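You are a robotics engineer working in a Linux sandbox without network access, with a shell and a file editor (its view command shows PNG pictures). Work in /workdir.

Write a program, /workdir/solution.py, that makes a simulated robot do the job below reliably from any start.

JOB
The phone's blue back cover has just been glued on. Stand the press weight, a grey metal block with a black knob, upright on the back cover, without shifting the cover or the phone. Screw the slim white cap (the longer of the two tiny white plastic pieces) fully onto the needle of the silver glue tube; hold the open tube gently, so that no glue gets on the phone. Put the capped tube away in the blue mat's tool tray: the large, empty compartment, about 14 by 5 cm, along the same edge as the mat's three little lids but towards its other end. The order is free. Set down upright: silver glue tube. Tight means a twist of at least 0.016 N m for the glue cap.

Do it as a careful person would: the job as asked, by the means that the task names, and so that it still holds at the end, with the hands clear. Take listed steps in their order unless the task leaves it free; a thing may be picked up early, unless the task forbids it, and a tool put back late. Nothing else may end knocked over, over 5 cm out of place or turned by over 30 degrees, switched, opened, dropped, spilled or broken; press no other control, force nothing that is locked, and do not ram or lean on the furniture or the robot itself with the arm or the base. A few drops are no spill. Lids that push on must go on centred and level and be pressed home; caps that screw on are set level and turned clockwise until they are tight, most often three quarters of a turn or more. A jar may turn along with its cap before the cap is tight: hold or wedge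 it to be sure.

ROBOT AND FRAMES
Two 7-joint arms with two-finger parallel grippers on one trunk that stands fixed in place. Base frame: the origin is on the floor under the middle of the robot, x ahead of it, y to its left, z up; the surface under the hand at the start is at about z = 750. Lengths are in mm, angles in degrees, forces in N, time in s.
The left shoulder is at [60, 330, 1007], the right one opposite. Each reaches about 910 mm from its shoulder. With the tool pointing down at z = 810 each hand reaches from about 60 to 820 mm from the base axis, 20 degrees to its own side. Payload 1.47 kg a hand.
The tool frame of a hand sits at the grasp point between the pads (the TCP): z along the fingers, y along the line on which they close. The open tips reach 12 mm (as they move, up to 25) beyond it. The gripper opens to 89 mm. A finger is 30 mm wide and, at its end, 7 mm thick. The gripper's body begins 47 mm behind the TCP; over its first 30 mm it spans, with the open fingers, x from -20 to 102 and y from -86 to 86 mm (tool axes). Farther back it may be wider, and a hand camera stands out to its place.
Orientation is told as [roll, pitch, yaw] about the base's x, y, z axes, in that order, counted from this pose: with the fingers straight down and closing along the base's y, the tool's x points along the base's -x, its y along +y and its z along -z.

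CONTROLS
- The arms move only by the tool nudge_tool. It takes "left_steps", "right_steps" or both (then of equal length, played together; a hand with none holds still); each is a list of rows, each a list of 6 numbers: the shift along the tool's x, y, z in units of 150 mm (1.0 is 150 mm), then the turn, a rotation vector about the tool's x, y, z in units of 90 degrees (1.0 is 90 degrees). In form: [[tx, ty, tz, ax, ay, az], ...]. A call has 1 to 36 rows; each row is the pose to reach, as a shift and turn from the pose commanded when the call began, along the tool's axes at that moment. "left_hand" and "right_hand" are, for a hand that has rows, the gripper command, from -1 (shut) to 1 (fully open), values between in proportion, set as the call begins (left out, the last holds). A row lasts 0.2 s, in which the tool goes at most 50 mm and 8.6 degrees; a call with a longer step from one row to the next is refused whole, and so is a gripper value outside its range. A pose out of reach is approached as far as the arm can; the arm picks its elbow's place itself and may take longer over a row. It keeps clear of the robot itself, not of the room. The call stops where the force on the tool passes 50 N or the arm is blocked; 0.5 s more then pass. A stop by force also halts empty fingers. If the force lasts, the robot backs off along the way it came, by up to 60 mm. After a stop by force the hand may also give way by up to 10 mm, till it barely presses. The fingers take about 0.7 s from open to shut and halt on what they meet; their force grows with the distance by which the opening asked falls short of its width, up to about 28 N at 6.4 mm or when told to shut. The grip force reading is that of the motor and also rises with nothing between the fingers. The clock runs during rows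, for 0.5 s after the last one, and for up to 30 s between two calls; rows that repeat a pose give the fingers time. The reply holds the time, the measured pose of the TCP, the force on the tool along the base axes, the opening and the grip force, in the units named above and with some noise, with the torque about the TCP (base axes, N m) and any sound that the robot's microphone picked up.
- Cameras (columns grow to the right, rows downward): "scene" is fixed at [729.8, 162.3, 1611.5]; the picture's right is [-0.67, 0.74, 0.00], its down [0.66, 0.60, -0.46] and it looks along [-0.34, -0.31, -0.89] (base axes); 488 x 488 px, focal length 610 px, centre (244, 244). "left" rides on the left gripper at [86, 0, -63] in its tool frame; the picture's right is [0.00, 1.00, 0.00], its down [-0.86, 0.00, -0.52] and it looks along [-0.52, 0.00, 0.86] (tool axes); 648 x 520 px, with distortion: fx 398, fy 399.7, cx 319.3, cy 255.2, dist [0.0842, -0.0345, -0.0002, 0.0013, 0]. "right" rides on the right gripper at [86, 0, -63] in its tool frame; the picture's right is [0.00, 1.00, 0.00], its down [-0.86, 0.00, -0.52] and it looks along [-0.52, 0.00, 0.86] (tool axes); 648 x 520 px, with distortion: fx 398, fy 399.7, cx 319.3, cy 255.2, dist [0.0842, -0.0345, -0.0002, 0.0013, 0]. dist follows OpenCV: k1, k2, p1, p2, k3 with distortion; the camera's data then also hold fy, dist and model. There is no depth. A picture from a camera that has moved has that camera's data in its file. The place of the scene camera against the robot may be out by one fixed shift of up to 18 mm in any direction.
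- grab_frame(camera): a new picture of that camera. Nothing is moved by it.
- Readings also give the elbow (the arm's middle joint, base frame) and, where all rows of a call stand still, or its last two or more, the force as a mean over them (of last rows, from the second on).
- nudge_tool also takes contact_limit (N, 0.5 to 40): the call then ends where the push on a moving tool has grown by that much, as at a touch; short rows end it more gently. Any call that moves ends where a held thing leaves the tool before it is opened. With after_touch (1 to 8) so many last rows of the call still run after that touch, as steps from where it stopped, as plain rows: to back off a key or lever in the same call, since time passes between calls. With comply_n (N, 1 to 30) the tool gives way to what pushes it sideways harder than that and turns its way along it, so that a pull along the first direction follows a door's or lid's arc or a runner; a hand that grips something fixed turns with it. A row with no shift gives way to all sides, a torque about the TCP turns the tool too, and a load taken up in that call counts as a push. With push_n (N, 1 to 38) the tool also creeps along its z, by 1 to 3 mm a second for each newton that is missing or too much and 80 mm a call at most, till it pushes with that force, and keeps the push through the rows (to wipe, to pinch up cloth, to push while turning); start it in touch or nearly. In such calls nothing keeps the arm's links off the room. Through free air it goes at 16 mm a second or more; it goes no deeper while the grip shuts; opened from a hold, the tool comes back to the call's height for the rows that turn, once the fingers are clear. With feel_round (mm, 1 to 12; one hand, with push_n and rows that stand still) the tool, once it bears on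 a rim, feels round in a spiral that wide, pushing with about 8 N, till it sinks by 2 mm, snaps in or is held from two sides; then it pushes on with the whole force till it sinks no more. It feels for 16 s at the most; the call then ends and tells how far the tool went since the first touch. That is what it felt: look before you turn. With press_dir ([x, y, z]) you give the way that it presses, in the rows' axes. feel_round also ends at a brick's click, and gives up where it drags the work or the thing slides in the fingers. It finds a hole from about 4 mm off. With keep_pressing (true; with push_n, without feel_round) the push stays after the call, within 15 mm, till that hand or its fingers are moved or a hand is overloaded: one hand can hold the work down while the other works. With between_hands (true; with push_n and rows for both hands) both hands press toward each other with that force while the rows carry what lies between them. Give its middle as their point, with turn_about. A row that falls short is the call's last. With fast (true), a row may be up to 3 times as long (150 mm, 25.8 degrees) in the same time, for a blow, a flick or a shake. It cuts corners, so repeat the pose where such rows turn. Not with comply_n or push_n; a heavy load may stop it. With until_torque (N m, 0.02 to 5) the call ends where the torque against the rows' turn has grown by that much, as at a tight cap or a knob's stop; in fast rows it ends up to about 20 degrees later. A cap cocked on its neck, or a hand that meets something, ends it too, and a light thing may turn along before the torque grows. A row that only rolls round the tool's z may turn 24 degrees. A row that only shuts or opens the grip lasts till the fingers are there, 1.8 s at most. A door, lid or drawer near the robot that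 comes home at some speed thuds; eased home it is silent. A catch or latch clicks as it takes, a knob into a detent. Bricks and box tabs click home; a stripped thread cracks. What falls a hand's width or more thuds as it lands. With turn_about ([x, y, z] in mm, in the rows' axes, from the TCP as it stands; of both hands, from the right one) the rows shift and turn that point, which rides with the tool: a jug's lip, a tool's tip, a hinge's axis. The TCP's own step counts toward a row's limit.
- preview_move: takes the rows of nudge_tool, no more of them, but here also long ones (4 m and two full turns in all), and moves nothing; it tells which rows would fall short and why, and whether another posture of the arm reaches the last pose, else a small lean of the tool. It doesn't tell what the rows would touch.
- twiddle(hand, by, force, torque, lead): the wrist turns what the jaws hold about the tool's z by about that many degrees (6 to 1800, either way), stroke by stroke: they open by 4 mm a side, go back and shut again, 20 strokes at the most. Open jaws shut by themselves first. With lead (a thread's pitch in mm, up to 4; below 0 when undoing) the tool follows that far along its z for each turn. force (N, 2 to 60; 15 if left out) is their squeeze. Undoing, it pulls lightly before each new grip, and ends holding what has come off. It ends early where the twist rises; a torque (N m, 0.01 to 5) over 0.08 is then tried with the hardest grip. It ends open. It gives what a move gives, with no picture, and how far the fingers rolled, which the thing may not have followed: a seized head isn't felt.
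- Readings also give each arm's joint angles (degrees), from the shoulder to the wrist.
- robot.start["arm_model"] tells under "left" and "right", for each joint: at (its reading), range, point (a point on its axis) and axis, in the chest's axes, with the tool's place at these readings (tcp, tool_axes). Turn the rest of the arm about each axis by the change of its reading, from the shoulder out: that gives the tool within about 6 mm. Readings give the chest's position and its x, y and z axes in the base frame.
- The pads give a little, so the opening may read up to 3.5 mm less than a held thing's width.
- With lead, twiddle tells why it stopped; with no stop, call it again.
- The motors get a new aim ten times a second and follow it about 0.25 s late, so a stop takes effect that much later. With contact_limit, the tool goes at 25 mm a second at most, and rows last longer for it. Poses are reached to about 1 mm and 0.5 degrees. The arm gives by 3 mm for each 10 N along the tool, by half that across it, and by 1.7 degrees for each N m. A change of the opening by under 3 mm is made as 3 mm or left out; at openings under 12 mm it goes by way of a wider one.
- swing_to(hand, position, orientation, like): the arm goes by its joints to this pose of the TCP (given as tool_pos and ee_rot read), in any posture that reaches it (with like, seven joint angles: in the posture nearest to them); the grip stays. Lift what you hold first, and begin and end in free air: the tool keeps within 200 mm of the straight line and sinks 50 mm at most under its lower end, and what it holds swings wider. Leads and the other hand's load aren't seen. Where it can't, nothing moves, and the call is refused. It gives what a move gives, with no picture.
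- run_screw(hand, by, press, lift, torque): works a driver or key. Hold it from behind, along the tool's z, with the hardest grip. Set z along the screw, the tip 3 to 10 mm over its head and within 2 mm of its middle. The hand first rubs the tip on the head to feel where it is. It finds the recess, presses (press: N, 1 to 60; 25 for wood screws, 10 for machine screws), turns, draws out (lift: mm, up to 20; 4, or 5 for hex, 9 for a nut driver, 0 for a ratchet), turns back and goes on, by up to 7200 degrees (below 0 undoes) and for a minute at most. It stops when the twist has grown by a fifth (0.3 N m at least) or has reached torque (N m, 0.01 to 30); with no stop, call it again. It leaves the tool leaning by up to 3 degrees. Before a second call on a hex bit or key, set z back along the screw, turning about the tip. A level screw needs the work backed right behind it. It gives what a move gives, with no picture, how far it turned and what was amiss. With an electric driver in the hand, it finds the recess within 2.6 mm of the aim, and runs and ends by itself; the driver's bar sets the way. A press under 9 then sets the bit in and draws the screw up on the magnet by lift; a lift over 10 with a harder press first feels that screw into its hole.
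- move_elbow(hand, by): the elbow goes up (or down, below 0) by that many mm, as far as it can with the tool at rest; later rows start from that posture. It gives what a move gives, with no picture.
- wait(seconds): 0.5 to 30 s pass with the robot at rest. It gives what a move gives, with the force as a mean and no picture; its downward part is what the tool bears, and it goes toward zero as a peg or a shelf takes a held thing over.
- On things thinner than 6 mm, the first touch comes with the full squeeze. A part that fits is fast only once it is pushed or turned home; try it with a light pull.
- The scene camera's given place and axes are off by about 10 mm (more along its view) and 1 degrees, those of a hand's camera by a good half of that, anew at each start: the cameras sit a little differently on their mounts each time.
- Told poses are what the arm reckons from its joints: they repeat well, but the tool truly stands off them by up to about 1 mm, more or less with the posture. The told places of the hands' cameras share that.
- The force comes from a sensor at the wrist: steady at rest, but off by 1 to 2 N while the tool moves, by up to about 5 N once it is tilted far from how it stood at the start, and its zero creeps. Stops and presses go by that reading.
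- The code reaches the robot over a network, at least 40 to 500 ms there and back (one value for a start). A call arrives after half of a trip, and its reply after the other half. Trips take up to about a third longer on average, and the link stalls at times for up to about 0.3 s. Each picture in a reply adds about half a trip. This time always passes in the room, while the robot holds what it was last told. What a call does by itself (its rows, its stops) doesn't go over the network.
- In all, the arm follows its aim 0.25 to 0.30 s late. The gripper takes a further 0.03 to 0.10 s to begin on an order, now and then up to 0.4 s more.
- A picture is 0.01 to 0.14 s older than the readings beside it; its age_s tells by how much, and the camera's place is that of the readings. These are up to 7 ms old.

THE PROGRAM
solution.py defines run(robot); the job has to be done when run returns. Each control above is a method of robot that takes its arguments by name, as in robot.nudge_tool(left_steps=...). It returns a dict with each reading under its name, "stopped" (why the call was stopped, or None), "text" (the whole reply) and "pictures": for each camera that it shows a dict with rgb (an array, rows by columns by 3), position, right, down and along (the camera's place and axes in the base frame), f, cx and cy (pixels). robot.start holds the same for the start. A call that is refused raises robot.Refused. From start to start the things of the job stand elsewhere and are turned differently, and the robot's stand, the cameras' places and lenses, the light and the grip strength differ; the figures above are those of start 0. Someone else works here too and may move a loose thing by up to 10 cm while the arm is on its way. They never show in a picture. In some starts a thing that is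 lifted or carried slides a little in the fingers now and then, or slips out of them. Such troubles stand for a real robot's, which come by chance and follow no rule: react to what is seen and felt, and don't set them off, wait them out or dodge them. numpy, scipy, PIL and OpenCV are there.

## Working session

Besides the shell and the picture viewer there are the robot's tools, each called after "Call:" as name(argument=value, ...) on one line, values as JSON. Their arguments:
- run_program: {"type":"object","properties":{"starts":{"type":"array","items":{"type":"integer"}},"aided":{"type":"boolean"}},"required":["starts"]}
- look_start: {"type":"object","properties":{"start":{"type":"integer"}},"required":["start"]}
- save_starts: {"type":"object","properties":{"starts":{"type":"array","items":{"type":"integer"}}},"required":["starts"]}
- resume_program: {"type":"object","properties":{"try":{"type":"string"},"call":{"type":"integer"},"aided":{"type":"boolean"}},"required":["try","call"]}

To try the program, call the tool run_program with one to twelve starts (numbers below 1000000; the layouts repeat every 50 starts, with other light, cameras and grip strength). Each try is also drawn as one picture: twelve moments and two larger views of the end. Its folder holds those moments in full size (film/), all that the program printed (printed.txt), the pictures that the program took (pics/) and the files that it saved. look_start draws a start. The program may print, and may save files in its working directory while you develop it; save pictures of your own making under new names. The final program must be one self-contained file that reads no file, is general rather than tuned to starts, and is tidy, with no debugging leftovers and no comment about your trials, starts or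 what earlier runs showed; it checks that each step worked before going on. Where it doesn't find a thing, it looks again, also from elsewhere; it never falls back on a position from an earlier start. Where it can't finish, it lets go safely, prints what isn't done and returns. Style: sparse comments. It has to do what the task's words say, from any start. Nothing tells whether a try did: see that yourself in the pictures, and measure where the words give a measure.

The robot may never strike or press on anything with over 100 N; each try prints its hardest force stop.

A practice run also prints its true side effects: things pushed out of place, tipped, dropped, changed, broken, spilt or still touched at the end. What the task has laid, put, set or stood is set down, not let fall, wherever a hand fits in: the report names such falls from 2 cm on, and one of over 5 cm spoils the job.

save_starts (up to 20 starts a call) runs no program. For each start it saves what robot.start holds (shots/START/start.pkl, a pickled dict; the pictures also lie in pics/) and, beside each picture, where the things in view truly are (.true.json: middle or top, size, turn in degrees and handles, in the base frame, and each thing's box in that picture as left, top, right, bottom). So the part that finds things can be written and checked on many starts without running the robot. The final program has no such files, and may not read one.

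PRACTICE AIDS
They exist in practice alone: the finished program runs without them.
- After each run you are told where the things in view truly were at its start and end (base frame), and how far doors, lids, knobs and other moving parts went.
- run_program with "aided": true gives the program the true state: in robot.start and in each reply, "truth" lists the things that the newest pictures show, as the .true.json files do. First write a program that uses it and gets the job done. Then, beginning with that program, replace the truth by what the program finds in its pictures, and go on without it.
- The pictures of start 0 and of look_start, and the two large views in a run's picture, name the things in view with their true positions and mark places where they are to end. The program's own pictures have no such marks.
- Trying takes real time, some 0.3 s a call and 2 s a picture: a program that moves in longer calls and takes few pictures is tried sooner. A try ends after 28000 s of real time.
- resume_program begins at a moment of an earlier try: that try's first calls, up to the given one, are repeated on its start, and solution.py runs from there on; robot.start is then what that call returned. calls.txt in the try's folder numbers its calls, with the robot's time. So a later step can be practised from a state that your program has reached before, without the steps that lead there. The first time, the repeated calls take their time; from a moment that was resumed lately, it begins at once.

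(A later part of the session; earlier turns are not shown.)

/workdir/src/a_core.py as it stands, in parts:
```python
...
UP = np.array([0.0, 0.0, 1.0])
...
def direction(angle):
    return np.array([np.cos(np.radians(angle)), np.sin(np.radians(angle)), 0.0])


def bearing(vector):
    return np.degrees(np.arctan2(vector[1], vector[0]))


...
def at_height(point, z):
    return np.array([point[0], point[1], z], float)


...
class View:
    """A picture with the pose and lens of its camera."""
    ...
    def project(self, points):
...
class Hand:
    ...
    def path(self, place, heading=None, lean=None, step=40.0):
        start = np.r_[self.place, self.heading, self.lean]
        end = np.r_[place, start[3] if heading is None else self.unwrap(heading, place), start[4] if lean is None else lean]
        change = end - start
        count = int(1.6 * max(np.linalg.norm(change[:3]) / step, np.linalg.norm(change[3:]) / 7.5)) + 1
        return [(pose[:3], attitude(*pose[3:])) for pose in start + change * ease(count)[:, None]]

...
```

```bash
cd /workdir; cat > dev/data.py <<'EOF'
import pickle,glob,sys,os,numpy as np,cv2
exec(open('/workdir/src/a_core.py').read())
def load(run):
    d=pickle.load(open(f'/workdir/runs/{run}/data.pkl','rb')); V=[]
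    for x in d['views']:
        v=View.__new__(View); v.__dict__.update(x); v.maps={}; V.append(v)
    return V,d['calls']
def ortho(v,c,ang,half,res,axes=None):
    u,w=axes or (direction(ang),direction(ang-90))
    a=np.arange(-half[0],half[0]+1e-6,res); b=np.arange(-half[1],half[1]+1e-6,res)
    P=np.array(c,float)+a[None,:,None]*u+b[:,None,None]*w
    m=v.project(P).astype(np.float32); return cv2.remap(v.rgb,m[...,0],m[...,1],cv2.INTER_CUBIC)
def grid(im,half,res,step):
    im=im.copy()
    for a in np.arange(-(half[0]//step)*step,half[0],step):
        x=int(round((a+half[0])/res)); im[::4,x]=(255,255,0) if a else (255,0,0); cv2.putText(im,'%d'%a,(x+1,10),0,0.33,(255,255,255))
    for b in np.arange(-(half[1]//step)*step,half[1],step):
        y=int(round((b+half[1])/res)); im[y,::4]=(255,255,0) if b else (255,0,0); cv2.putText(im,'%d'%b,(1,y-1),0,0.33,(255,255,255))
    return im
def sheet(ims,cols,out='/workdir/pics/m.png'):
    H=max(i.shape[0] for i in ims);W=max(i.shape[1] for i in ims); M=np.zeros(((len(ims)+cols-1)//cols*H,cols*W,3),np.uint8)
    for k,i in enumerate(ims): M[k//cols*H:k//cols*H+i.shape[0],k%cols*W:k%cols*W+i.shape[1]]=i
    cv2.imwrite(out,M[...,::-1])
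EOF
python3 - <<'EOF'
exec(open('/workdir/dev/data.py').read())
V,C=load('032_start35')
print([(n,i) for n,i,_ in C])
def first(name,k=0): return V[[i for n,i,_ in C if n==name][k][0]]
ims=[]
v=first('tube',1); t=v.meta['truth']['glue tube']; print(t); ims.append(grid(ortho(v,t['centre'],t['yaw']-90,(62,30),.2),(62,30),.2,10))
v=first('cap',1); t=v.meta['truth']['glue cap']; print(t); ims.append(grid(ortho(v,t['centre'],t['yaw']+90,(20,10),1/15),(20,10),1/15,5))
v=first('weight',1); t=v.meta['truth']['press weight']; print(t); ims.append(grid(ortho(v,t['centre'],t['yaw'],(77,38),.25),(77,38),.25,10))
v=first('cover',1); t=v.meta['truth']['phone back cover']; print(t); ims.append(grid(ortho(v,t['centre'],t['yaw'],(102,50),1/3),(102,50),1/3,20))
vs=[V[i] for i in [i for n,i,_ in C if n=='up nozzle'][1]]
for v in vs:
    t=v.meta['truth']['glue tube']; c=at_height(t['centre'],850); d=direction(bearing(c-v.origin)-90)
    ims.append(grid(ortho(v,c,0,(62,30),.2,(UP,d)),(62,30),.2,10)); print(v.origin,v.meta['truth']['glue cap']['centre'],t['centre'])
sheet(ims,2)
EOF
```

```text
[('mat', [0]), ('mat', [1]), ('cover', [1]), ('tube', [1]), ('cap', [1]), ('weight', [2]), ('tube', [3]), ('nozzle', [4]), ('nozzle', [5]), ('up nozzle', [8]), ('cap', [9]), ('cap', [10]), ('cap', [11]), ('up nozzle', [13, 14]), ('up held cap', [13, 14]), ('up capped', [18]), ('cover', [19]), ('weight', [20]), ('weight', [21]), ('knob', [22]), ('cover', [24]), ('weight', [25]), ('weight', [26]), ('knob', [27]), ('weight on cover', [29]), ('up capped', [30, 31]), ('up capped', [32]), ('up capped', [38])]
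{'name': 'glue tube', 'centre': [551.0, -62.0, 766.0], 'size': [42.0, 27.0, 106.0], 'yaw': 171.0, 'tilt': 90, 'foot_top_z': [753.0, 780.0]}
{'name': 'glue cap', 'centre': [533.0, 189.0, 757.0], 'size': [9.0, 9.0, 26.0], 'yaw': -175.0, 'tilt': 92, 'foot_top_z': [752.0, 762.0]}
{'name': 'press weight', 'centre': [885.0, -232.0, 776.0], 'size': [80.0, 48.0, 52.0], 'yaw': -171.0, 'tilt': 0, 'foot_top_z': [750.0, 802.0]}
{'name': 'phone back cover', 'centre': [534.0, 75.0, 762.0], 'size': [155.0, 72.0, 2.0], 'yaw': -90.0, 'tilt': 1, 'foot_top_z': [760.0, 763.0]}
[ 398.03188543 -122.34206085  870.78134859] [510.0, -127.0, 884.0] [510.0, -127.0, 806.0]
[ 510.21674201 -258.90248443  936.16967852] [510.0, -126.0, 884.0] [510.0, -127.0, 806.0]
```

View /workdir/pics/m.png

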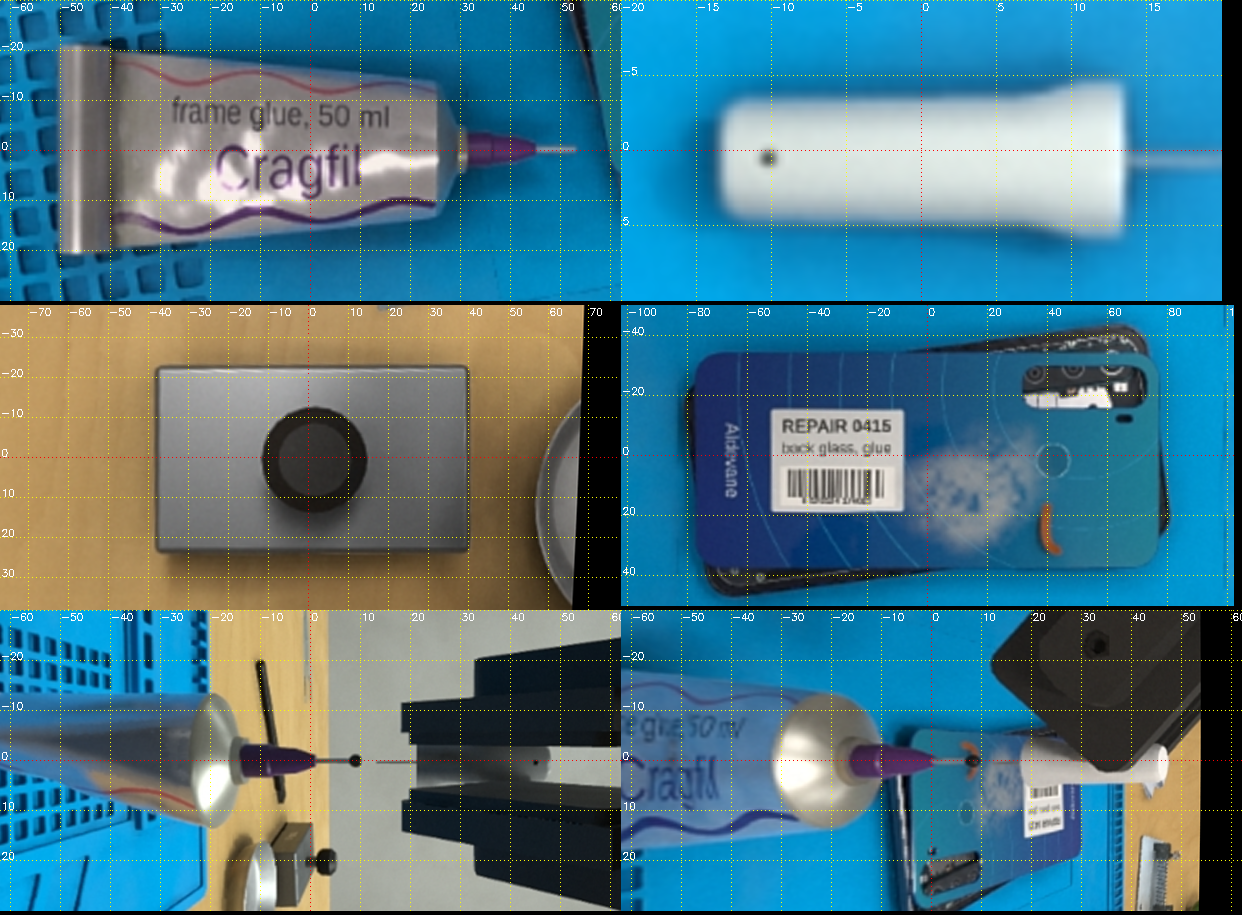

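```bash
cd /workdir; ls; ls src dev; wc -l src/*; cat src/a_core.py
```

```text
dev
pics
runs
shots
solution.py
src
start0
dev:
chk.py
data.py
e1.py
e10.py
e11.py
e12.py
e13.py
e14.py
e15.py
e2.py
e3.py
e4.py
e5.py
e6.py
e7.py
e8.py
e9.py
explib.py
fing.py
fing2.py
fm.npy
g1.py
g2.py
g3.py
g4.py
g5.py
handeye.py
harness.py
ik.py
mont.py
summ.py
xlib.py

src:
a_core.py
c_job.py
  248 src/a_core.py
  269 src/c_job.py
  517 total
"""Caps the glue tube, stands it in the mat's tool tray and stands the press weight on the phone's back cover."""
from collections import namedtuple

import cv2
import numpy as np
from scipy.ndimage import map_coordinates
from scipy.optimize import least_squares
from scipy.spatial.transform import Rotation

TABLE_Z, MAT_Z, COVER_Z, CLEAR_Z = 750.0, 753.0, 763.0, 920.0
UP = np.array([0.0, 0.0, 1.0])
OPEN = 88.8
FINGER_TIP, FINGER_HALF_WIDTH = 24.0, 15.0
CAMERA_PLACE = np.array([86.0, 0.0, -63.3])
CAMERA_AXES = np.array([[0, 1, 0], [-0.856, 0, -0.517], [-0.517, 0, 0.856]]).T

Spot = namedtuple("Spot", "place angle score")


class Trouble(Exception):
    """A step did not work out."""


def direction(angle):
    return np.array([np.cos(np.radians(angle)), np.sin(np.radians(angle)), 0.0])


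def bearing(vector):
    return np.degrees(np.arctan2(vector[1], vector[0]))


def wrap(angle, period=360.0):
    return (angle + period / 2) % period - period / 2


def at_height(point, z):
    return np.array([point[0], point[1], z], float)


def gap(a, b):
    return float(np.hypot(a[0] - b[0], a[1] - b[1]))


def tool_axes(roll, pitch, yaw):
    return Rotation.from_euler("xyz", [roll, pitch, yaw], degrees=True).as_matrix() @ np.diag([-1.0, 1.0, -1.0])


def attitude(heading, lean):
    """Tool axes with the camera towards `heading` and the fingers leaning that way by `lean`."""
    return tool_axes(0, lean, heading - 180)


def ease(count):
    return (1 - np.cos(np.pi * np.arange(1, count + 1) / count)) / 2


class View:
    """A picture with the pose and lens of its camera."""

    def __init__(self, picture, origin=None, axes=None):
        self.rgb = np.asarray(picture["rgb"])
        self.origin = np.array(picture["position"], float) if origin is None else origin
        self.axes = np.array([picture[k] for k in ("right", "down", "along")]).T if axes is None else axes
        self.focal = np.array([picture["f"], picture.get("fy", picture["f"])])
        self.centre = np.array([picture["cx"], picture["cy"]])
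        self.dist = picture.get("dist", [0.0] * 5)
        self.maps = {}

    def project(self, points):
        local = (points - self.origin) @ self.axes
        x, y = np.moveaxis(local[..., :2] / np.maximum(local[..., 2:], 1.0), -1, 0)
        k1, k2, p1, p2, k3 = self.dist
        r2 = np.minimum(x * x + y * y, 1.5)
        scale = 1 + r2 * (k1 + r2 * (k2 + r2 * k3))
        bent = [x * scale + 2 * p1 * x * y + p2 * (r2 + 2 * x * x), y * scale + p1 * (r2 + 2 * y * y) + 2 * p2 * x * y]
        return np.stack(bent, -1) * self.focal + self.centre


# Outline of a fully open finger in the tool frame: tip, back, pad's end, pad's far edge.
FINGER_EDGES = np.array([[[15.2, 47.0, 9.8], [15.2, 50.1, 9.8]], [[15.2, 51.5, 7.8], [15.2, 51.5, -6.2]],
                         [[-11, 44.3, 10.5], [10, 44.3, 10.5]], [[-14.7, 44.3, 6.5], [-14.7, 44.3, -19.5]]])


def fit_mount(picture):
    """The hand camera's true place and axes in the tool frame, from how the open fingers appear."""
    def mount(error):
        return CAMERA_PLACE + error[:3], CAMERA_AXES @ Rotation.from_rotvec(error[3:], degrees=True).as_matrix()

    nominal = View(picture, CAMERA_PLACE, CAMERA_AXES)
    edges = np.concatenate([FINGER_EDGES, FINGER_EDGES * [1, -1, 1]])
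    points = np.linspace(edges[:, 0], edges[:, 1], 10, axis=1).reshape(-1, 3)
    ends = nominal.project(edges)
    normals = (ends[:, 1] - ends[:, 0])[:, ::-1] * [1, -1]
    inside = nominal.project(np.array([[0, 47, -8.0]] * 4 + [[0, -47, -8.0]] * 4))
    normals *= (np.sign(((ends[:, 0] - inside) * normals).sum(1)) / np.linalg.norm(normals, axis=1))[:, None]
    normals = np.repeat(normals, 10, axis=0)
    light = cv2.GaussianBlur(nominal.rgb.max(2).astype(np.float32), (0, 0), 0.7)

    def sample(pixels, order):
        return map_coordinates(light, [pixels[..., 1], pixels[..., 0]], order=order, mode="nearest", prefilter=False)

    shifts = np.stack(np.meshgrid(*[np.arange(-21, 22, 1.5)] * 3), -1).reshape(-1, 3)
    pixels = nominal.project(points - shifts[:, None])
    contrast = np.log((sample(pixels + 3.5 * normals, 0) + 15) / (sample(pixels - 3.5 * normals, 0) + 15))
    error = np.r_[shifts[contrast.clip(-0.3, 0.5).mean(1).argmax()], 0, 0, 0]
    for reach in (6, 3):
        steps = np.arange(-reach, reach, 0.1)
        pixels = View(picture, *mount(error)).project(points)
        slope = np.gradient(sample(pixels[:, None] + normals[:, None] * steps[:, None], 3), axis=1)
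        seen, clear = pixels + normals * steps[slope.argmax(1)][:, None], slope.max(1) > 0.5

        def misfit(trial):
            off = ((View(picture, *mount(trial)).project(points) - seen) * normals).sum(1)
            return np.r_[off * clear / 0.5, trial[3:] / 0.3]

        fit = least_squares(misfit, error, loss="cauchy")
        error = fit.x
    return mount(error) if (clear & (abs(fit.fun[:-3]) < 2)).mean() > 0.55 else None


class Hand:
    """One arm, moved by place, heading and lean from its measured pose."""

    def __init__(self, robot, side, readings):
        self.robot, self.side, self.readings = robot, side, readings
        self.sign = 1 if side == "left" else -1
        self.shoulder = np.array([60.0, 330.0 * self.sign, 1007.0])
        self.mount = None

    def reading(self, name):
        return np.array(self.readings[f"{self.side}_{name}"], float)

    place = property(lambda self: self.reading("tool_pos"))
    axes = property(lambda self: tool_axes(*self.reading("ee_rot")))
    width = property(lambda self: float(self.reading("width")))
    squeeze = property(lambda self: float(self.reading("finger_force")))

    @property
    def heading(self):
        return self.unwrap(bearing(self.axes[:, 1]) + 90, self.place)

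    @property
    def lean(self):
        return np.degrees(np.arctan2(self.axes[:, 2] @ direction(self.heading), -self.axes[2, 2]))

    def outward(self, place):
        return bearing(place - self.shoulder)

    def unwrap(self, heading, place):
        """The same heading, counted from the middle of the wrist's range."""
        return self.outward(place) + wrap(heading - self.outward(place))

    def call(self, control, **arguments):
        reply = getattr(self.robot, control)(**arguments)
        self.readings.update(reply)
        return reply

    def send(self, rows, grip=None, **options):
        """Plays rows; returns why they were stopped, or None."""
        options[f"{self.side}_steps"] = [[float(value) for value in row] for row in rows]
        if grip is not None:
            options[f"{self.side}_hand"] = float(np.clip(2 * grip / OPEN - 1, -1, 1))
        reply = self.call("nudge_tool", **options)
        if "out of reach" in reply["text"]:
            self.call("swing_to", hand=self.side, position=(self.place + 5 * UP).tolist(),
                      orientation=self.reading("ee_rot").tolist(), like=self.reading("joint angles").tolist())
            raise Trouble(f"a pose is out of the {self.side} arm's reach")
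        if "left the tool" in (reply["stopped"] or ""):
            raise Trouble(f"the {self.side} hand lost what it held")
        return reply["stopped"]

    def rows(self, poses):
        place, axes = self.place, self.axes
        return [np.r_[axes.T @ (p - place) / 150, Rotation.from_matrix(axes.T @ a).as_rotvec(degrees=True) / 90]
                for p, a in poses]

    def follow(self, poses, grip=None, **options):
        for first in range(0, len(poses), 23):
            stopped = self.send(self.rows(poses[first:first + 23]), grip, **options)
            if stopped:
                return stopped
        return None

    def path(self, place, heading=None, lean=None, step=40.0):
        start = np.r_[self.place, self.heading, self.lean]
        end = np.r_[place, start[3] if heading is None else self.unwrap(heading, place), start[4] if lean is None else lean]
        change = end - start
        count = int(1.6 * max(np.linalg.norm(change[:3]) / step, np.linalg.norm(change[3:]) / 7.5)) + 1
        return [(pose[:3], attitude(*pose[3:])) for pose in start + change * ease(count)[:, None]]

    def move(self, place, heading=None, lean=None, grip=None, step=40.0):
        stopped = self.follow(self.path(place, heading, lean, step), grip)
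        if stopped:
            raise Trouble(f"the {self.side} hand was stopped: {stopped}")

    def travel(self, place, heading, lean, grip=None):
        """Goes up, across at a height that clears everything, and down."""
        height = max(place[2], CLEAR_Z)
        if self.place[2] < CLEAR_Z - 5:
            self.move(at_height(self.place, CLEAR_Z))
        self.move(at_height(place, height), heading, lean, grip)
        if place[2] < height:
            self.move(place)

    def feel(self, place, limit, step=4.0):
        """Goes straight to a place; returns True if it touched something on the way."""
        start, axes = self.place, self.axes
        count = int(np.linalg.norm(place - start) / step) + 1
        stopped = self.follow([(p, axes) for p in np.linspace(start, place, count + 1)[1:]], contact_limit=limit)
        return bool(stopped)

    def roll(self, angle, step=23.0, hold=0, **options):
        """Turns about the tool's z: clockwise, seen from above, for a positive angle."""
        turns = np.linspace(0, angle, int(abs(angle) / step) + 2)[1:].tolist() + [angle] * hold
        return self.send([[0, 0, 0, 0, 0, turn / 90] for turn in turns], **options)

    def grip(self, width):
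        self.send([[0.0] * 6] * 2, width)

    def picture(self):
        return self.robot.grab_frame(camera=self.side)["pictures"][self.side]

    def look(self):
        return View(self.picture(), self.place + self.axes @ self.mount[0], self.axes @ self.mount[1])

    def viewpoint(self, point, heading, lean, distance):
        return point - attitude(heading, lean) @ (CAMERA_PLACE + distance * CAMERA_AXES[:, 2])

    def look_at(self, point, heading, lean, distance):
        self.travel(self.viewpoint(point, heading, lean, distance), heading, lean, OPEN)
        return self.look()

    def park(self):
        home = np.array([400.0, 380.0 * self.sign, 1000.0])
        if self.mount is None:
            self.call("swing_to", hand=self.side, position=home.tolist(), orientation=[0.0, 0.0, 90.0 * self.sign],
                      like=[25, -30, -28, 136, -14, 71, -85])
        elif np.linalg.norm(self.place - home) > 10:
            self.travel(home, -90 * self.sign, 0, OPEN)

    def calibrate(self, backdrop):
        """Finds how the camera sits on the hand, with the fingers seen against a bright backdrop."""
        for shift in ([0, 0, 0], [-40, 30, 20], [30, -40, -20], [70, 0, 30]):
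            self.travel(at_height(backdrop, CLEAR_Z + 20) + shift, 0, 50, OPEN)
            self.mount = fit_mount(self.picture())
            if self.mount:
                return
        raise Trouble(f"the {self.side} camera does not show the fingers clearly")
```

```bash
cd /workdir; cat src/c_job.py; cat dev/harness.py; cat dev/data.py; cat dev/summ.py
```

```text
# Places on the mat, from its middle: along its length towards the tray's end, and across towards the tray's edge.
TRAY = (106.0, 112.0)
WORK_SPOTS = [(145.0, -20.0), (145.0, 10.0), (145.0, 35.0), (145.0, -50.0)]
LOOKOUTS = [(0.0, -25.0), (60.0, 240.0), (-250.0, 50.0), (250.0, 50.0), (-200.0, 240.0)]

TUBE_LENGTH, TUBE_RADIUS, NOZZLE_AT = 106.0, 13.2, 37.0
CAP_LENGTH, CAP_RADIUS = 26.0, 4.3
CAP_SEAT = 86.0
KNOB_Z = 46.0
THREAD = 540.0


def fingers_below(lean):
    """How far the fingers' lowest corner lies under the TCP."""
    return FINGER_TIP * np.cos(np.radians(lean)) + FINGER_HALF_WIDTH * abs(np.sin(np.radians(lean)))


def require(found, complaint):
    if found is None or found is False or found is np.False_:
        raise Trouble(complaint)
    return found


class Job:
    def __init__(self, robot):
        self.robot = robot
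        readings = dict(robot.start)
        self.left, self.right = Hand(robot, "left", readings), Hand(robot, "right", readings)
        self.stand = None
        self.capped = self.tight = self.weighted = self.stowed = False
        self.seen = {}
        self.turned = 0

    def scene(self):
        return View(self.robot.grab_frame(camera="scene")["pictures"]["scene"])

    def on_mat(self, along, across):
        return self.mat.place + along * direction(self.mat.angle) + across * direction(self.mat.angle + 90)

    def survey(self):
        for hand in (self.left, self.right):
            hand.park()
        self.mat = find(self.scene(), "mat", None)
        self.left.calibrate(self.on_mat(0, 70))
        self.left.park()
        self.right.calibrate(self.on_mat(0, 70))
        view = self.right.look_at(self.on_mat(*LOOKOUTS[0]), 0, 31, 430)
        self.mat = find(view, "mat", None)
        for name in ("cover", "tube", "cap"):
            self.seen[name] = find(view, name, None)
        self.seen["weight"] = find(self.right.look_at(self.on_mat(*LOOKOUTS[1]), 0, 45, 430), "weight", None)

    def stand_tube(self):
        hand = self.right
        lean = -12
        for _ in range(4):
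            tube = self.seen["tube"]
            tube = self.seen["tube"] = find(hand.look_at(tube.place, tube.angle, 25, 200), "tube", tube.place)
            along = direction(tube.angle)
            grasp = at_height(tube.place + 20 * along, MAT_Z + fingers_below(lean) + 1.5)
            hand.move(grasp + 40 * UP, tube.angle, lean, grip=46)
            nozzle = tube.place + NOZZLE_AT * along
            if gap(find(hand.look(), "nozzle", nozzle).place, nozzle) > 4:
                continue
            hand.feel(grasp, 3)
            if gap(find(hand.look(), "nozzle", nozzle).place, nozzle) < 4:
                break
            hand.move(grasp + 50 * UP)
        width = 29.3
        for _ in range(4):
            hand.grip(width)
            note("squeezed", hand)
            if 5.2 < hand.squeeze < 9.5:
                break
            width += np.clip((hand.squeeze - 7) / 3, -1.5, 1.5)
            hand.grip(38)
        tail = tube.place - TUBE_LENGTH / 2 * along
        held = hand.axes.T @ (tail - hand.place)
        spot = min((self.on_mat(*s) for s in WORK_SPOTS), key=lambda p: abs(p[0] - 490))
        start, heading = hand.heading, hand.unwrap(self.mat.angle + 180, spot)
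        poses = [(hand.place + lift * UP, hand.axes) for lift in (2, 6)]
        for tilt in 90 * ease(20):
            share = 1 - np.cos(np.radians(tilt))
            axes = attitude(start + share * (heading - start), tilt + lean)
            poses.append((at_height(tail + share * (spot - tail), MAT_Z + 6 + TUBE_RADIUS * (1 - share)) - axes @ held, axes))
        note("erect " + str(hand.follow(poses)), hand)
        note("touch %s" % hand.feel(hand.place - 16 * UP, 1.0, 1.2), hand)
        hand.grip(55)
        hand.move(hand.place - 80 * direction(heading) + 14 * UP, heading, 75, step=20)
        self.stand = locate_upright([hand.look()], "nozzle", spot)
        self.crimp = heading - 90

    def fetch_cap(self):
        hand = self.left
        for _ in range(4):
            cap = self.seen["cap"]
            cap = self.seen["cap"] = find(hand.look_at(cap.place, cap.angle, 31, 190), "cap", cap.place)
            grasp = at_height(cap.place - 13 * direction(cap.angle), MAT_Z + fingers_below(45))
            hand.move(grasp + 25 * UP, cap.angle, 45, grip=22)
            cap = self.seen["cap"] = find(hand.look(), "cap", cap.place)
            if gap(cap.place - 13 * direction(cap.angle), grasp) > 5:
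                continue
            grasp = at_height(cap.place - 13 * direction(cap.angle), grasp[2])
            hand.move(grasp + 4 * UP, cap.angle, step=8)
            note("mat %s" % hand.feel(grasp - 5.5 * UP, 1.0, 0.8), hand)
            hand.move(hand.place + 0.8 * UP)
            if gap(find(hand.look(), "cap", cap.place).place, cap.place) < 4:
                break
            hand.move(grasp + 40 * UP)
        hand.grip(0)
        self.mouth = hand.axes.T @ (at_height(cap.place, hand.place[2] - fingers_below(45) - 0.6 + CAP_RADIUS)
                                    + CAP_LENGTH / 2 * direction(cap.angle) - hand.place)
        hand.move(hand.place + 35 * UP, step=15)
        note("cap lifted", hand)

    def cap_tube(self):
        self.fetch_cap()
        hand = self.left
        heading = self.mat.angle - 90
        tip = at_height(self.stand, MAT_Z + TUBE_LENGTH)
        hover = tip - attitude(heading, -48) @ self.mouth
        hand.move(at_height(hand.place, 900), lean=10)
        hand.move(hover + 40 * UP + [0, 60, 0], heading, -48)
        hand.move(hover + 12 * UP)
        for _ in range(3):
            views = [hand.look(), self.right.look()]
            self.stand = locate_upright(views, "nozzle", self.stand)
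            mouth = locate_upright(views, "held cap", hand.place + hand.axes @ self.mouth)
            off = at_height(self.stand - mouth, 0)
            note("off %s model %s" % (off.round(1), (hand.place + hand.axes @ self.mouth - mouth).round(1)), hand)
            hand.move(hand.place + off)
            if np.linalg.norm(off) < 1.1:
                break
        top = hand.place
        note("enter %s" % hand.feel(top - 27 * UP, 1.0, 3), hand)
        note("seat %s" % hand.feel(top - 38 * UP, 1.2, 0.8), hand)
        self.right.look()
        hand.grip(26)
        note("released", hand)
        hand.move(hand.place + 25 * direction(heading) + 45 * UP, step=15)
        hand.move(at_height(hand.place + [0, 150, 0], 980), lean=0)
        hand.park()
        self.stand = locate_upright([self.right.look()], "capped", self.stand)
        self.capped = True

    def place_weight(self):
        cover = self.seen["cover"] = find(self.right.look_at(self.seen["cover"].place, 0, 31, 280), "cover", self.seen["cover"].place)
        weight = self.seen["weight"]
        hand = min((self.left, self.right), key=lambda h: gap(h.shoulder, weight.place))
        if hand is self.left:
            self.right.park()
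        for _ in range(4):
            weight = self.seen["weight"]
            heading = hand.outward(weight.place)
            lean = float(np.clip(30 + (gap(hand.shoulder, weight.place) - 770) / 4, 30, 60))
            offset = attitude(heading, lean) @ [0, 0, 15]
            hand.travel(at_height(weight.place, TABLE_Z + KNOB_Z + 85) - offset, heading, lean, grip=OPEN)
            seen = find(hand.look(), "weight", weight.place)
            grasp = at_height(seen.place, TABLE_Z + KNOB_Z) - offset
            hand.move(grasp + 35 * UP, grip=50)
            weight = self.seen["weight"] = find(hand.look(), "weight", seen.place)
            if gap(weight.place, seen.place) > 6:
                continue
            grasp = at_height(weight.place, TABLE_Z + KNOB_Z) - offset
            hand.feel(grasp, 4)
            if gap(find(hand.look(), "knob", seen.place).place, seen.place) < 6:
                break
            hand.move(grasp + 50 * UP)
        hand.grip(0)
        note("knob", hand)
        hand.move(grasp + 35 * UP, step=10)
        note("lifted", hand)
        end = heading + wrap(cover.angle - weight.angle, 180)
        over = at_height(cover.place, COVER_Z + KNOB_Z + 12) - attitude(end, lean) @ [0, 0, 15]
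        side = direction(cover.angle + 90)
        side = side * np.sign(side @ (weight.place - cover.place))
        hand.move(at_height(over + 110 * side, hand.place[2]), end, step=30)
        hand.move(over, step=20)
        note("over", hand)
        hand.move(over - 7 * UP)
        note("down %s" % hand.feel(over - 20 * UP, 2.5, 0.8), hand)
        hand.move(hand.place - 2 * UP)
        note("down more", hand)
        hand.grip(50)
        hand.move(hand.place + 70 * UP, step=15)
        find(hand.look(), "weight on cover", cover.place)
        if hand is self.left:
            hand.park()
        self.weighted = True

    def tighten(self):
        hand = self.right
        top = MAT_Z + CAP_SEAT + CAP_LENGTH
        first = hand.outward(self.stand) + 140
        hand.travel(at_height(self.stand, top + 55), first - 90, 0, OPEN)
        views = [hand.look()]
        hand.roll(-90)
        views.append(hand.look())
        self.stand = locate_upright(views, "capped", self.stand)
        hand.move(at_height(self.stand, top + 32), lean=0, grip=24)
        hand.feel(at_height(self.stand, top + 8), 1.0)
        locate_upright([hand.look()], "capped", self.stand)
        last = 120 + wrap(first - self.crimp - 120, 180)
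        for stroke in range(5):
            hand.grip(0)
            before = hand.heading
            ahead = THREAD - last - self.turned
            stopped = hand.roll(min(ahead, 200) if ahead > 20 else 280, 12, push_n=6, until_torque=0.03)
            self.turned += before - hand.heading
            note("stroke %d %s" % (self.turned, stopped), hand)
            if stopped:
                hand.roll(8, 4, push_n=6)
                note("check", hand)
                break
            hand.grip(22)
            note("open", hand)
            hand.move(at_height(self.stand, top + 7), lean=0)
            hand.roll(hand.heading - first)

    def stow(self):
        hand = self.right
        tray = self.on_mat(*TRAY)
        self.tighten()
        hand.move(hand.place + 24 * UP, step=8)
        note("tube lifted", hand)
        turn = wrap(self.mat.angle - self.crimp + 8, 180)
        heading = min((hand.heading + turn + k for k in (-180, 0, 180)), key=lambda h: abs(h - hand.outward(tray)))
        hand.move(at_height(tray, hand.place[2]), heading, 0, step=25)
        hand.look()
        hand.move(hand.place - 12 * UP, step=8)
        note("tray %s" % hand.feel(hand.place - 20 * UP, 1.0, 0.8), hand)
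        hand.grip(30)
        hand.move(hand.place + 50 * UP, step=12)
        self.stand = locate_upright([hand.look()], "capped", tray)
        note("stowed", hand)
        hand.look_at(self.on_mat(*LOOKOUTS[0]), 0, 31, 430)
        hand.park()
        self.stowed = True

    def next_step(self):
        for done, step in ((self.stand is not None, self.stand_tube), (self.capped, self.cap_tube),
                           (self.weighted, self.place_weight), (self.stowed, self.stow)):
            if not done:
                return step


def run(robot):
    job = Job(robot)
    job.survey()
    for _ in range(9):
        step = job.next_step()
        if step is None:
            return
        try:
            step()
        except Trouble as trouble:
            note("TROUBLE %s" % trouble, job.right)
            print(trouble)
            for hand in (job.left, job.right):
                if hand.place[2] < 905 and (hand is job.left or step != job.cap_tube):
                    hand.grip(50)
                    hand.move(at_height(hand.place, CLEAR_Z))
            job.left.park()
            if step != job.cap_tube:
                job.right.look_at(job.on_mat(*LOOKOUTS[0]), 0, 31, 430)
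            if DEV['truth']['glue tube']['tilt'] > 20:
                job.stand = None


import pickle
DEV=dict(truth={},views=[],calls=[],log=open('log.txt','w'))
NAMES={'mat':'mat tool tray','weight':'press weight','knob':'press weight','weight on cover':'press weight','cover':'phone back cover','tube':'glue tube','nozzle':'glue tube','tail':'glue tube','cap':'glue cap','held cap':'glue cap','capped':'glue cap'}
class Spy:
    def __init__(s,r): s.r=r; s.start=r.start; s.Refused=r.Refused; s.keep(r.start)
    def keep(s,rep):
        for t in rep.get('truth',[]): DEV['truth'][t['name']]=t
        return rep
    def __getattr__(s,n):
        return lambda **k: s.keep(getattr(s.r,n)(**k))
_init=View.__init__
def brief(n):
    t=DEV['truth'].get(n); return '%s y%d t%d'%([int(v) for v in t['centre']],t['yaw'],t['tilt']) if t else '-'
_look=Hand.look
def look(self):
    v=_look(self); v.meta=dict(side=self.side,place=self.place,axes=self.axes,width=self.width,truth={k:dict(DEV['truth'][k]) for k in set(NAMES.values()) if k in DEV['truth']}); DEV['views'].append(v); return v
Hand.look=look
_scene=Job.scene
def scene(self):
    v=_scene(self); v.meta=dict(side='scene',truth={k:dict(DEV['truth'][k]) for k in set(NAMES.values()) if k in DEV['truth']}); DEV['views'].append(v); return v
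Job.scene=scene
def note(tag,hand):
    if tag.split()[0] in ('erect','touch','cap','seat','released','stroke','tray','over'): hand.look()
    print('%.0f'%hand.readings['clock'],tag[:50],hand.side[0],hand.place.round(1),'h%.0f l%.0f'%(hand.heading,hand.lean),'w',hand.width,'g',hand.squeeze,'F',hand.reading('ft_force'),'Tz',hand.reading('ft_torque')[2],'|',*( (brief('press weight'),brief('phone back cover')) if tag.split()[0] in('knob','lifted','over','down') else (brief('glue tube'),brief('glue cap'))),file=DEV['log'],flush=True)
def find(view,name,near):
    if NAMES[name] not in DEV['truth'] and name=='mat': DEV['truth'][NAMES[name]]=dict(top=np.array(DEV['truth']['phone back cover']['centre'])+[138,-162,-9],yaw=-90)
    DEV['calls'].append((name,[DEV['views'].index(view)],near)); t=DEV['truth'][NAMES[name]]; c=np.array(t.get('centre',t.get('top'))); a=t['yaw']
    if name in('tube','nozzle'): a-=90
    if name=='nozzle': c=c+NOZZLE_AT*direction(a)
    if name=='cap': a+=90
    if name=='mat': c=c+[-112,106,0]
    return Spot(c,a,1)
def locate_upright(views,name,near):
    DEV['calls'].append(('up '+name,[DEV['views'].index(v) for v in views],near)); return at_height(DEV['truth'][NAMES[name]]['centre'],near[2])
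_run=run
def run(robot):
    try: _run(Spy(robot))
    finally: pickle.dump(dict(views=[{k:x for k,x in v.__dict__.items() if k!='maps'} for v in DEV['views']],calls=DEV['calls']),open('data.pkl','wb'))
import pickle,glob,sys,os,numpy as np,cv2
exec(open('/workdir/src/a_core.py').read())
def load(run):
    d=pickle.load(open(f'/workdir/runs/{run}/data.pkl','rb')); V=[]
    for x in d['views']:
        v=View.__new__(View); v.__dict__.update(x); v.maps={}; V.append(v)
    return V,d['calls']
def ortho(v,c,ang,half,res,axes=None):
    u,w=axes or (direction(ang),direction(ang-90))
    a=np.arange(-half[0],half[0]+1e-6,res); b=np.arange(-half[1],half[1]+1e-6,res)
    P=np.array(c,float)+a[None,:,None]*u+b[:,None,None]*w
    m=v.project(P).astype(np.float32); return cv2.remap(v.rgb,m[...,0],m[...,1],cv2.INTER_CUBIC)
def grid(im,half,res,step):
    im=im.copy()
    for a in np.arange(-(half[0]//step)*step,half[0],step):
        x=int(round((a+half[0])/res)); im[::4,x]=(255,255,0) if a else (255,0,0); cv2.putText(im,'%d'%a,(x+1,10),0,0.33,(255,255,255))
    for b in np.arange(-(half[1]//step)*step,half[1],step):
        y=int(round((b+half[1])/res)); im[y,::4]=(255,255,0) if b else (255,0,0); cv2.putText(im,'%d'%b,(1,y-1),0,0.33,(255,255,255))
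    return im
def sheet(ims,cols,out='/workdir/pics/m.png'):
    H=max(i.shape[0] for i in ims);W=max(i.shape[1] for i in ims); M=np.zeros(((len(ims)+cols-1)//cols*H,cols*W,3),np.uint8)
    for k,i in enumerate(ims): M[k//cols*H:k//cols*H+i.shape[0],k%cols*W:k%cols*W+i.shape[1]]=i
    cv2.imwrite(out,M[...,::-1])
import json,pickle,glob,sys,os
import numpy as np
def truth(s):
    d={}
    for c in ['scene','left','right']:
        for t in json.load(open(f'/workdir/shots/{s}/pics/000_{c}.true.json'))['things']:
            d.setdefault(t['name'],t)
    return d
if __name__=='__main__':
  for s in sorted(int(x) for x in os.listdir('/workdir/shots')):
    d=truth(s)
    st=pickle.load(open(f'/workdir/shots/{s}/start.pkl','rb'))
    print(s,'L',st['left_tool_pos'],'R',st['right_tool_pos'], 'scene', st['pictures']['scene']['position'])
    for n in ['press weight','phone back cover','opened phone','glue tube','glue cap','dispensing tip','mat tool tray']:
        t=d.get(n)
        if t: print('   ',n,t.get('centre',t.get('top')),t.get('size'),t.get('yaw'),t.get('tilt'),t.get('foot_top_z'))
```

View /workdir/pics/m.png

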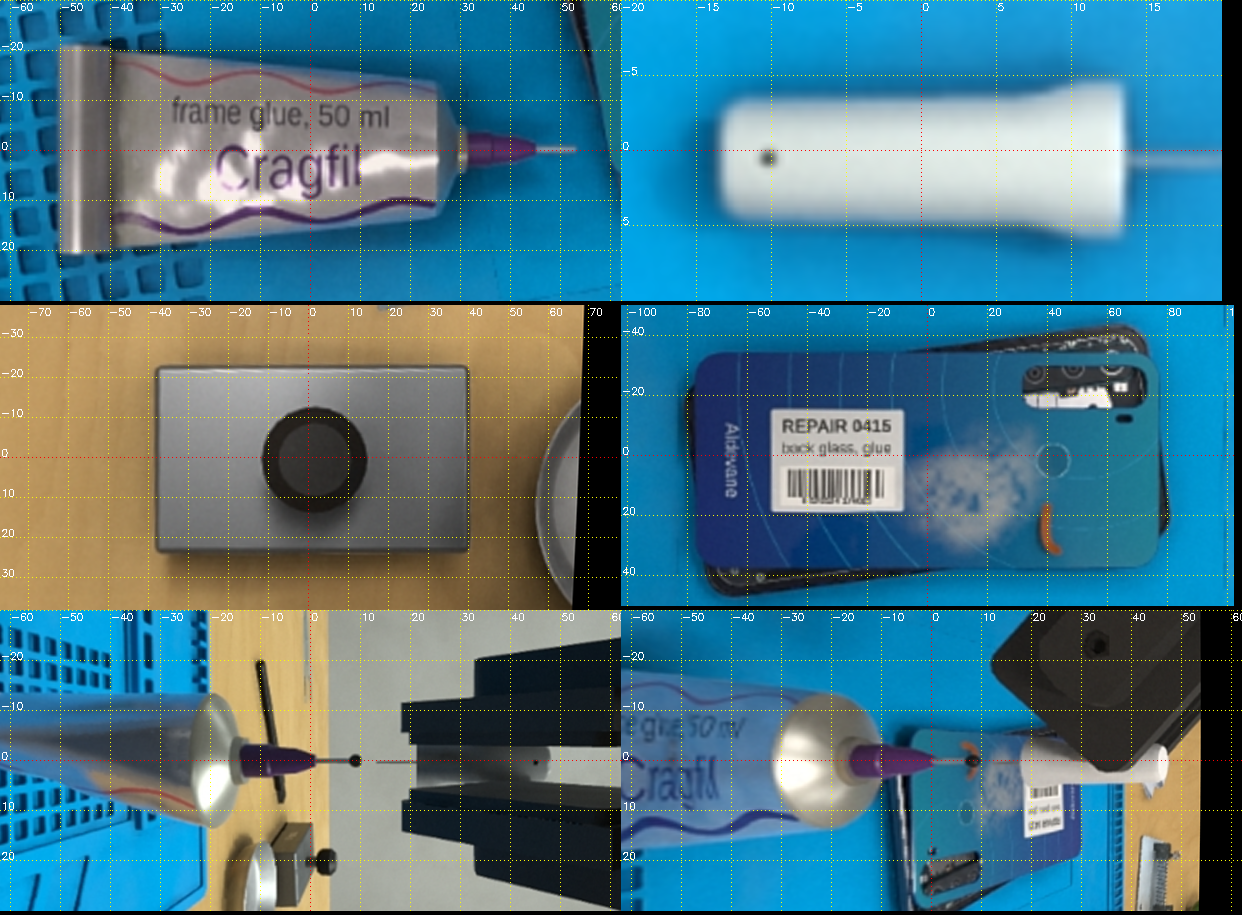

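```bash
cd /workdir; ls runs; cat > dev/lst.py <<'E'
import sys; sys.path.insert(0,'dev')
from data import *
V,C=load(sys.argv[1])
for n,i,near in C:
    v=V[i[0]]; print(n,i,[V[k].meta['side'] for k in i],v.origin.round(0),None if near is None else np.round(near,0))
print(len(V)); print(V[1].meta['truth'])
E
python3 dev/lst.py 032_start33; cat dev/xlib.py
```

```text
004_start0
005_start0
006_start0
007_start0
008_start0
009_start0
010_start0
010_start2
010_start8
011_start0
012_start0
013_start0
014_start0
015_start0
016_start0
017_start0
018_start0
019_start0
020_start0
021_start0
022_start0
022_start1
022_start3
023_start1
024_start0
025_start13
025_start28
025_start31
025_start33
025_start35
025_start7
026_start13
027_start13
028_start13
029_start0
029_start13
030_start13
031_start13
032_start31
032_start33
032_start35
032_start7
033_start31
034_start33
mat [0] ['scene'] [ 446. -207. 1743.] None
mat [1] ['right'] [ 535.  -82. 1185.] None
cover [1] ['right'] [ 535.  -82. 1185.] None
tube [1] ['right'] [ 535.  -82. 1185.] None
cap [1] ['right'] [ 535.  -82. 1185.] None
weight [2] ['right'] [ 696. -141. 1174.] None
tube [3] ['right'] [ 555. -141.  968.] [ 551. -162.  766.]
nozzle [4] ['right'] [570. -45. 868.] [ 557. -125.  766.]
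tube [5] ['right'] [ 555. -142.  969.] [ 551. -162.  766.]
nozzle [6] ['right'] [491. -83. 868.] [ 500. -164.  766.]
nozzle [7] ['right'] [491. -82. 827.] [ 500. -164.  766.]
tube [9] ['right'] [ 503. -180.  969.] [ 505. -201.  766.]
nozzle [10] ['right'] [492. -80. 868.] [ 500. -161.  766.]
nozzle [11] ['right'] [490. -80. 827.] [ 500. -161.  766.]
up nozzle [14] ['right'] [ 509. -362.  942.] [ 510. -226.  753.]
cap [15] ['left'] [529.  87. 935.] [533.  89. 757.]
cap [16] ['left'] [530.  81. 901.] [533.  89. 757.]
cap [17] ['left'] [530.  80. 877.] [533.  89. 757.]
up nozzle [19, 20] ['left', 'right'] [ 391. -222.  871.] [ 510. -226.  753.]
up held cap [19, 20] ['left', 'right'] [ 391. -222.  871.] [ 510. -226.  871.]
up nozzle [21, 22] ['left', 'right'] [ 390. -223.  871.] [ 510. -226.  753.]
up held cap [21, 22] ['left', 'right'] [ 390. -223.  871.] [ 509. -227.  872.]
up capped [26] ['right'] [ 509. -362.  942.] [ 510. -226.  753.]
cover [27] ['right'] [ 535.  -25. 1046.] [534. -25. 762.]
cover [29] ['right'] [ 534.  -26. 1044.] [534. -25. 762.]
cover [31] ['right'] [ 535.  -25. 1045.] [534. -25. 762.]
cover [33] ['right'] [ 534.  -25. 1045.] [534. -25. 762.]
cover [35] ['right'] [ 535.  -26. 1045.] [534. -25. 762.]
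weight [36] ['right'] [ 899. -320. 1000.] [ 898. -320.  776.]
weight [37] ['right'] [ 898. -321.  950.] [ 898. -320.  776.]
knob [38] ['right'] [ 898. -320.  915.] [ 898. -320.  776.]
cover [40] ['right'] [ 535.  -26. 1045.] [534. -25. 762.]
weight [41] ['right'] [ 898. -321. 1000.] [ 898. -320.  776.]
weight [42] ['right'] [ 898. -321.  950.] [ 899. -320.  776.]
knob [43] ['right'] [ 899. -320.  915.] [ 899. -320.  776.]
44
{'glue tube': {'name': 'glue tube', 'centre': [551.0, -162.0, 766.0], 'size': [42.0, 27.0, 106.0], 'yaw': 171.0, 'tilt': 90, 'foot_top_z': [753.0, 780.0]}, 'press weight': {'name': 'press weight', 'centre': [898.0, -320.0, 776.0], 'size': [80.0, 48.0, 52.0], 'yaw': 0.0, 'tilt': 0, 'foot_top_z': [750.0, 802.0]}, 'glue cap': {'name': 'glue cap', 'centre': [533.0, 89.0, 757.0], 'size': [9.0, 9.0, 26.0], 'yaw': -175.0, 'tilt': 92, 'foot_top_z': [752.0, 762.0]}, 'phone back cover': {'name': 'phone back cover', 'centre': [534.0, -25.0, 762.0], 'size': [155.0, 72.0, 2.0], 'yaw': -90.0, 'tilt': 1, 'foot_top_z': [760.0, 763.0]}, 'mat tool tray': {'name': 'mat tool tray', 'top': [672.0, -187.0, 753.0], 'size': [136.0, 45.0], 'yaw': -90.0}}

TR={}
class Spy:
    def __init__(s,r): s.r=r; s.start=r.start; s.Refused=r.Refused; s.keep(r.start)
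    def keep(s,rep):
        for t in rep.get('truth',[]): TR[t['name']]=t
        return rep
    def __getattr__(s,n):
        return lambda **k: s.keep(getattr(s.r,n)(**k))
LOG=open('log.txt','w')
def brief(n):
    t=TR.get(n); return '%s y%d t%d'%([int(v) for v in t['centre']],t['yaw'],t['tilt']) if t else '-'
def note(tag,hand,*names,snap=True):
    if snap: hand.robot.grab_frame(camera=hand.side)
    print('%.0f'%hand.readings['clock'],tag[:90],hand.side[0],hand.place.round(1),'h%.0f l%.0f'%(hand.heading,hand.lean),'w',hand.width,'g',hand.squeeze,'F',hand.reading('ft_force'),'Tz',hand.reading('ft_torque')[2],'|',*[brief(n) for n in names or ['glue tube']],file=LOG,flush=True)
def setup(robot):
    robot=Spy(robot); rd=dict(robot.start); L,R=Hand(robot,'left',rd),Hand(robot,'right',rd)
    for h in (L,R): h.park(); h.mount=(CAMERA_PLACE,CAMERA_AXES)
    robot.grab_frame(camera='scene')
    return robot,L,R
def tube():
    t=TR['glue tube']; return np.array(t['centre']),t['yaw']-90
def fingers_below(lean): return FINGER_TIP*np.cos(np.radians(lean))+FINGER_HALF_WIDTH*abs(np.sin(np.radians(lean)))
```

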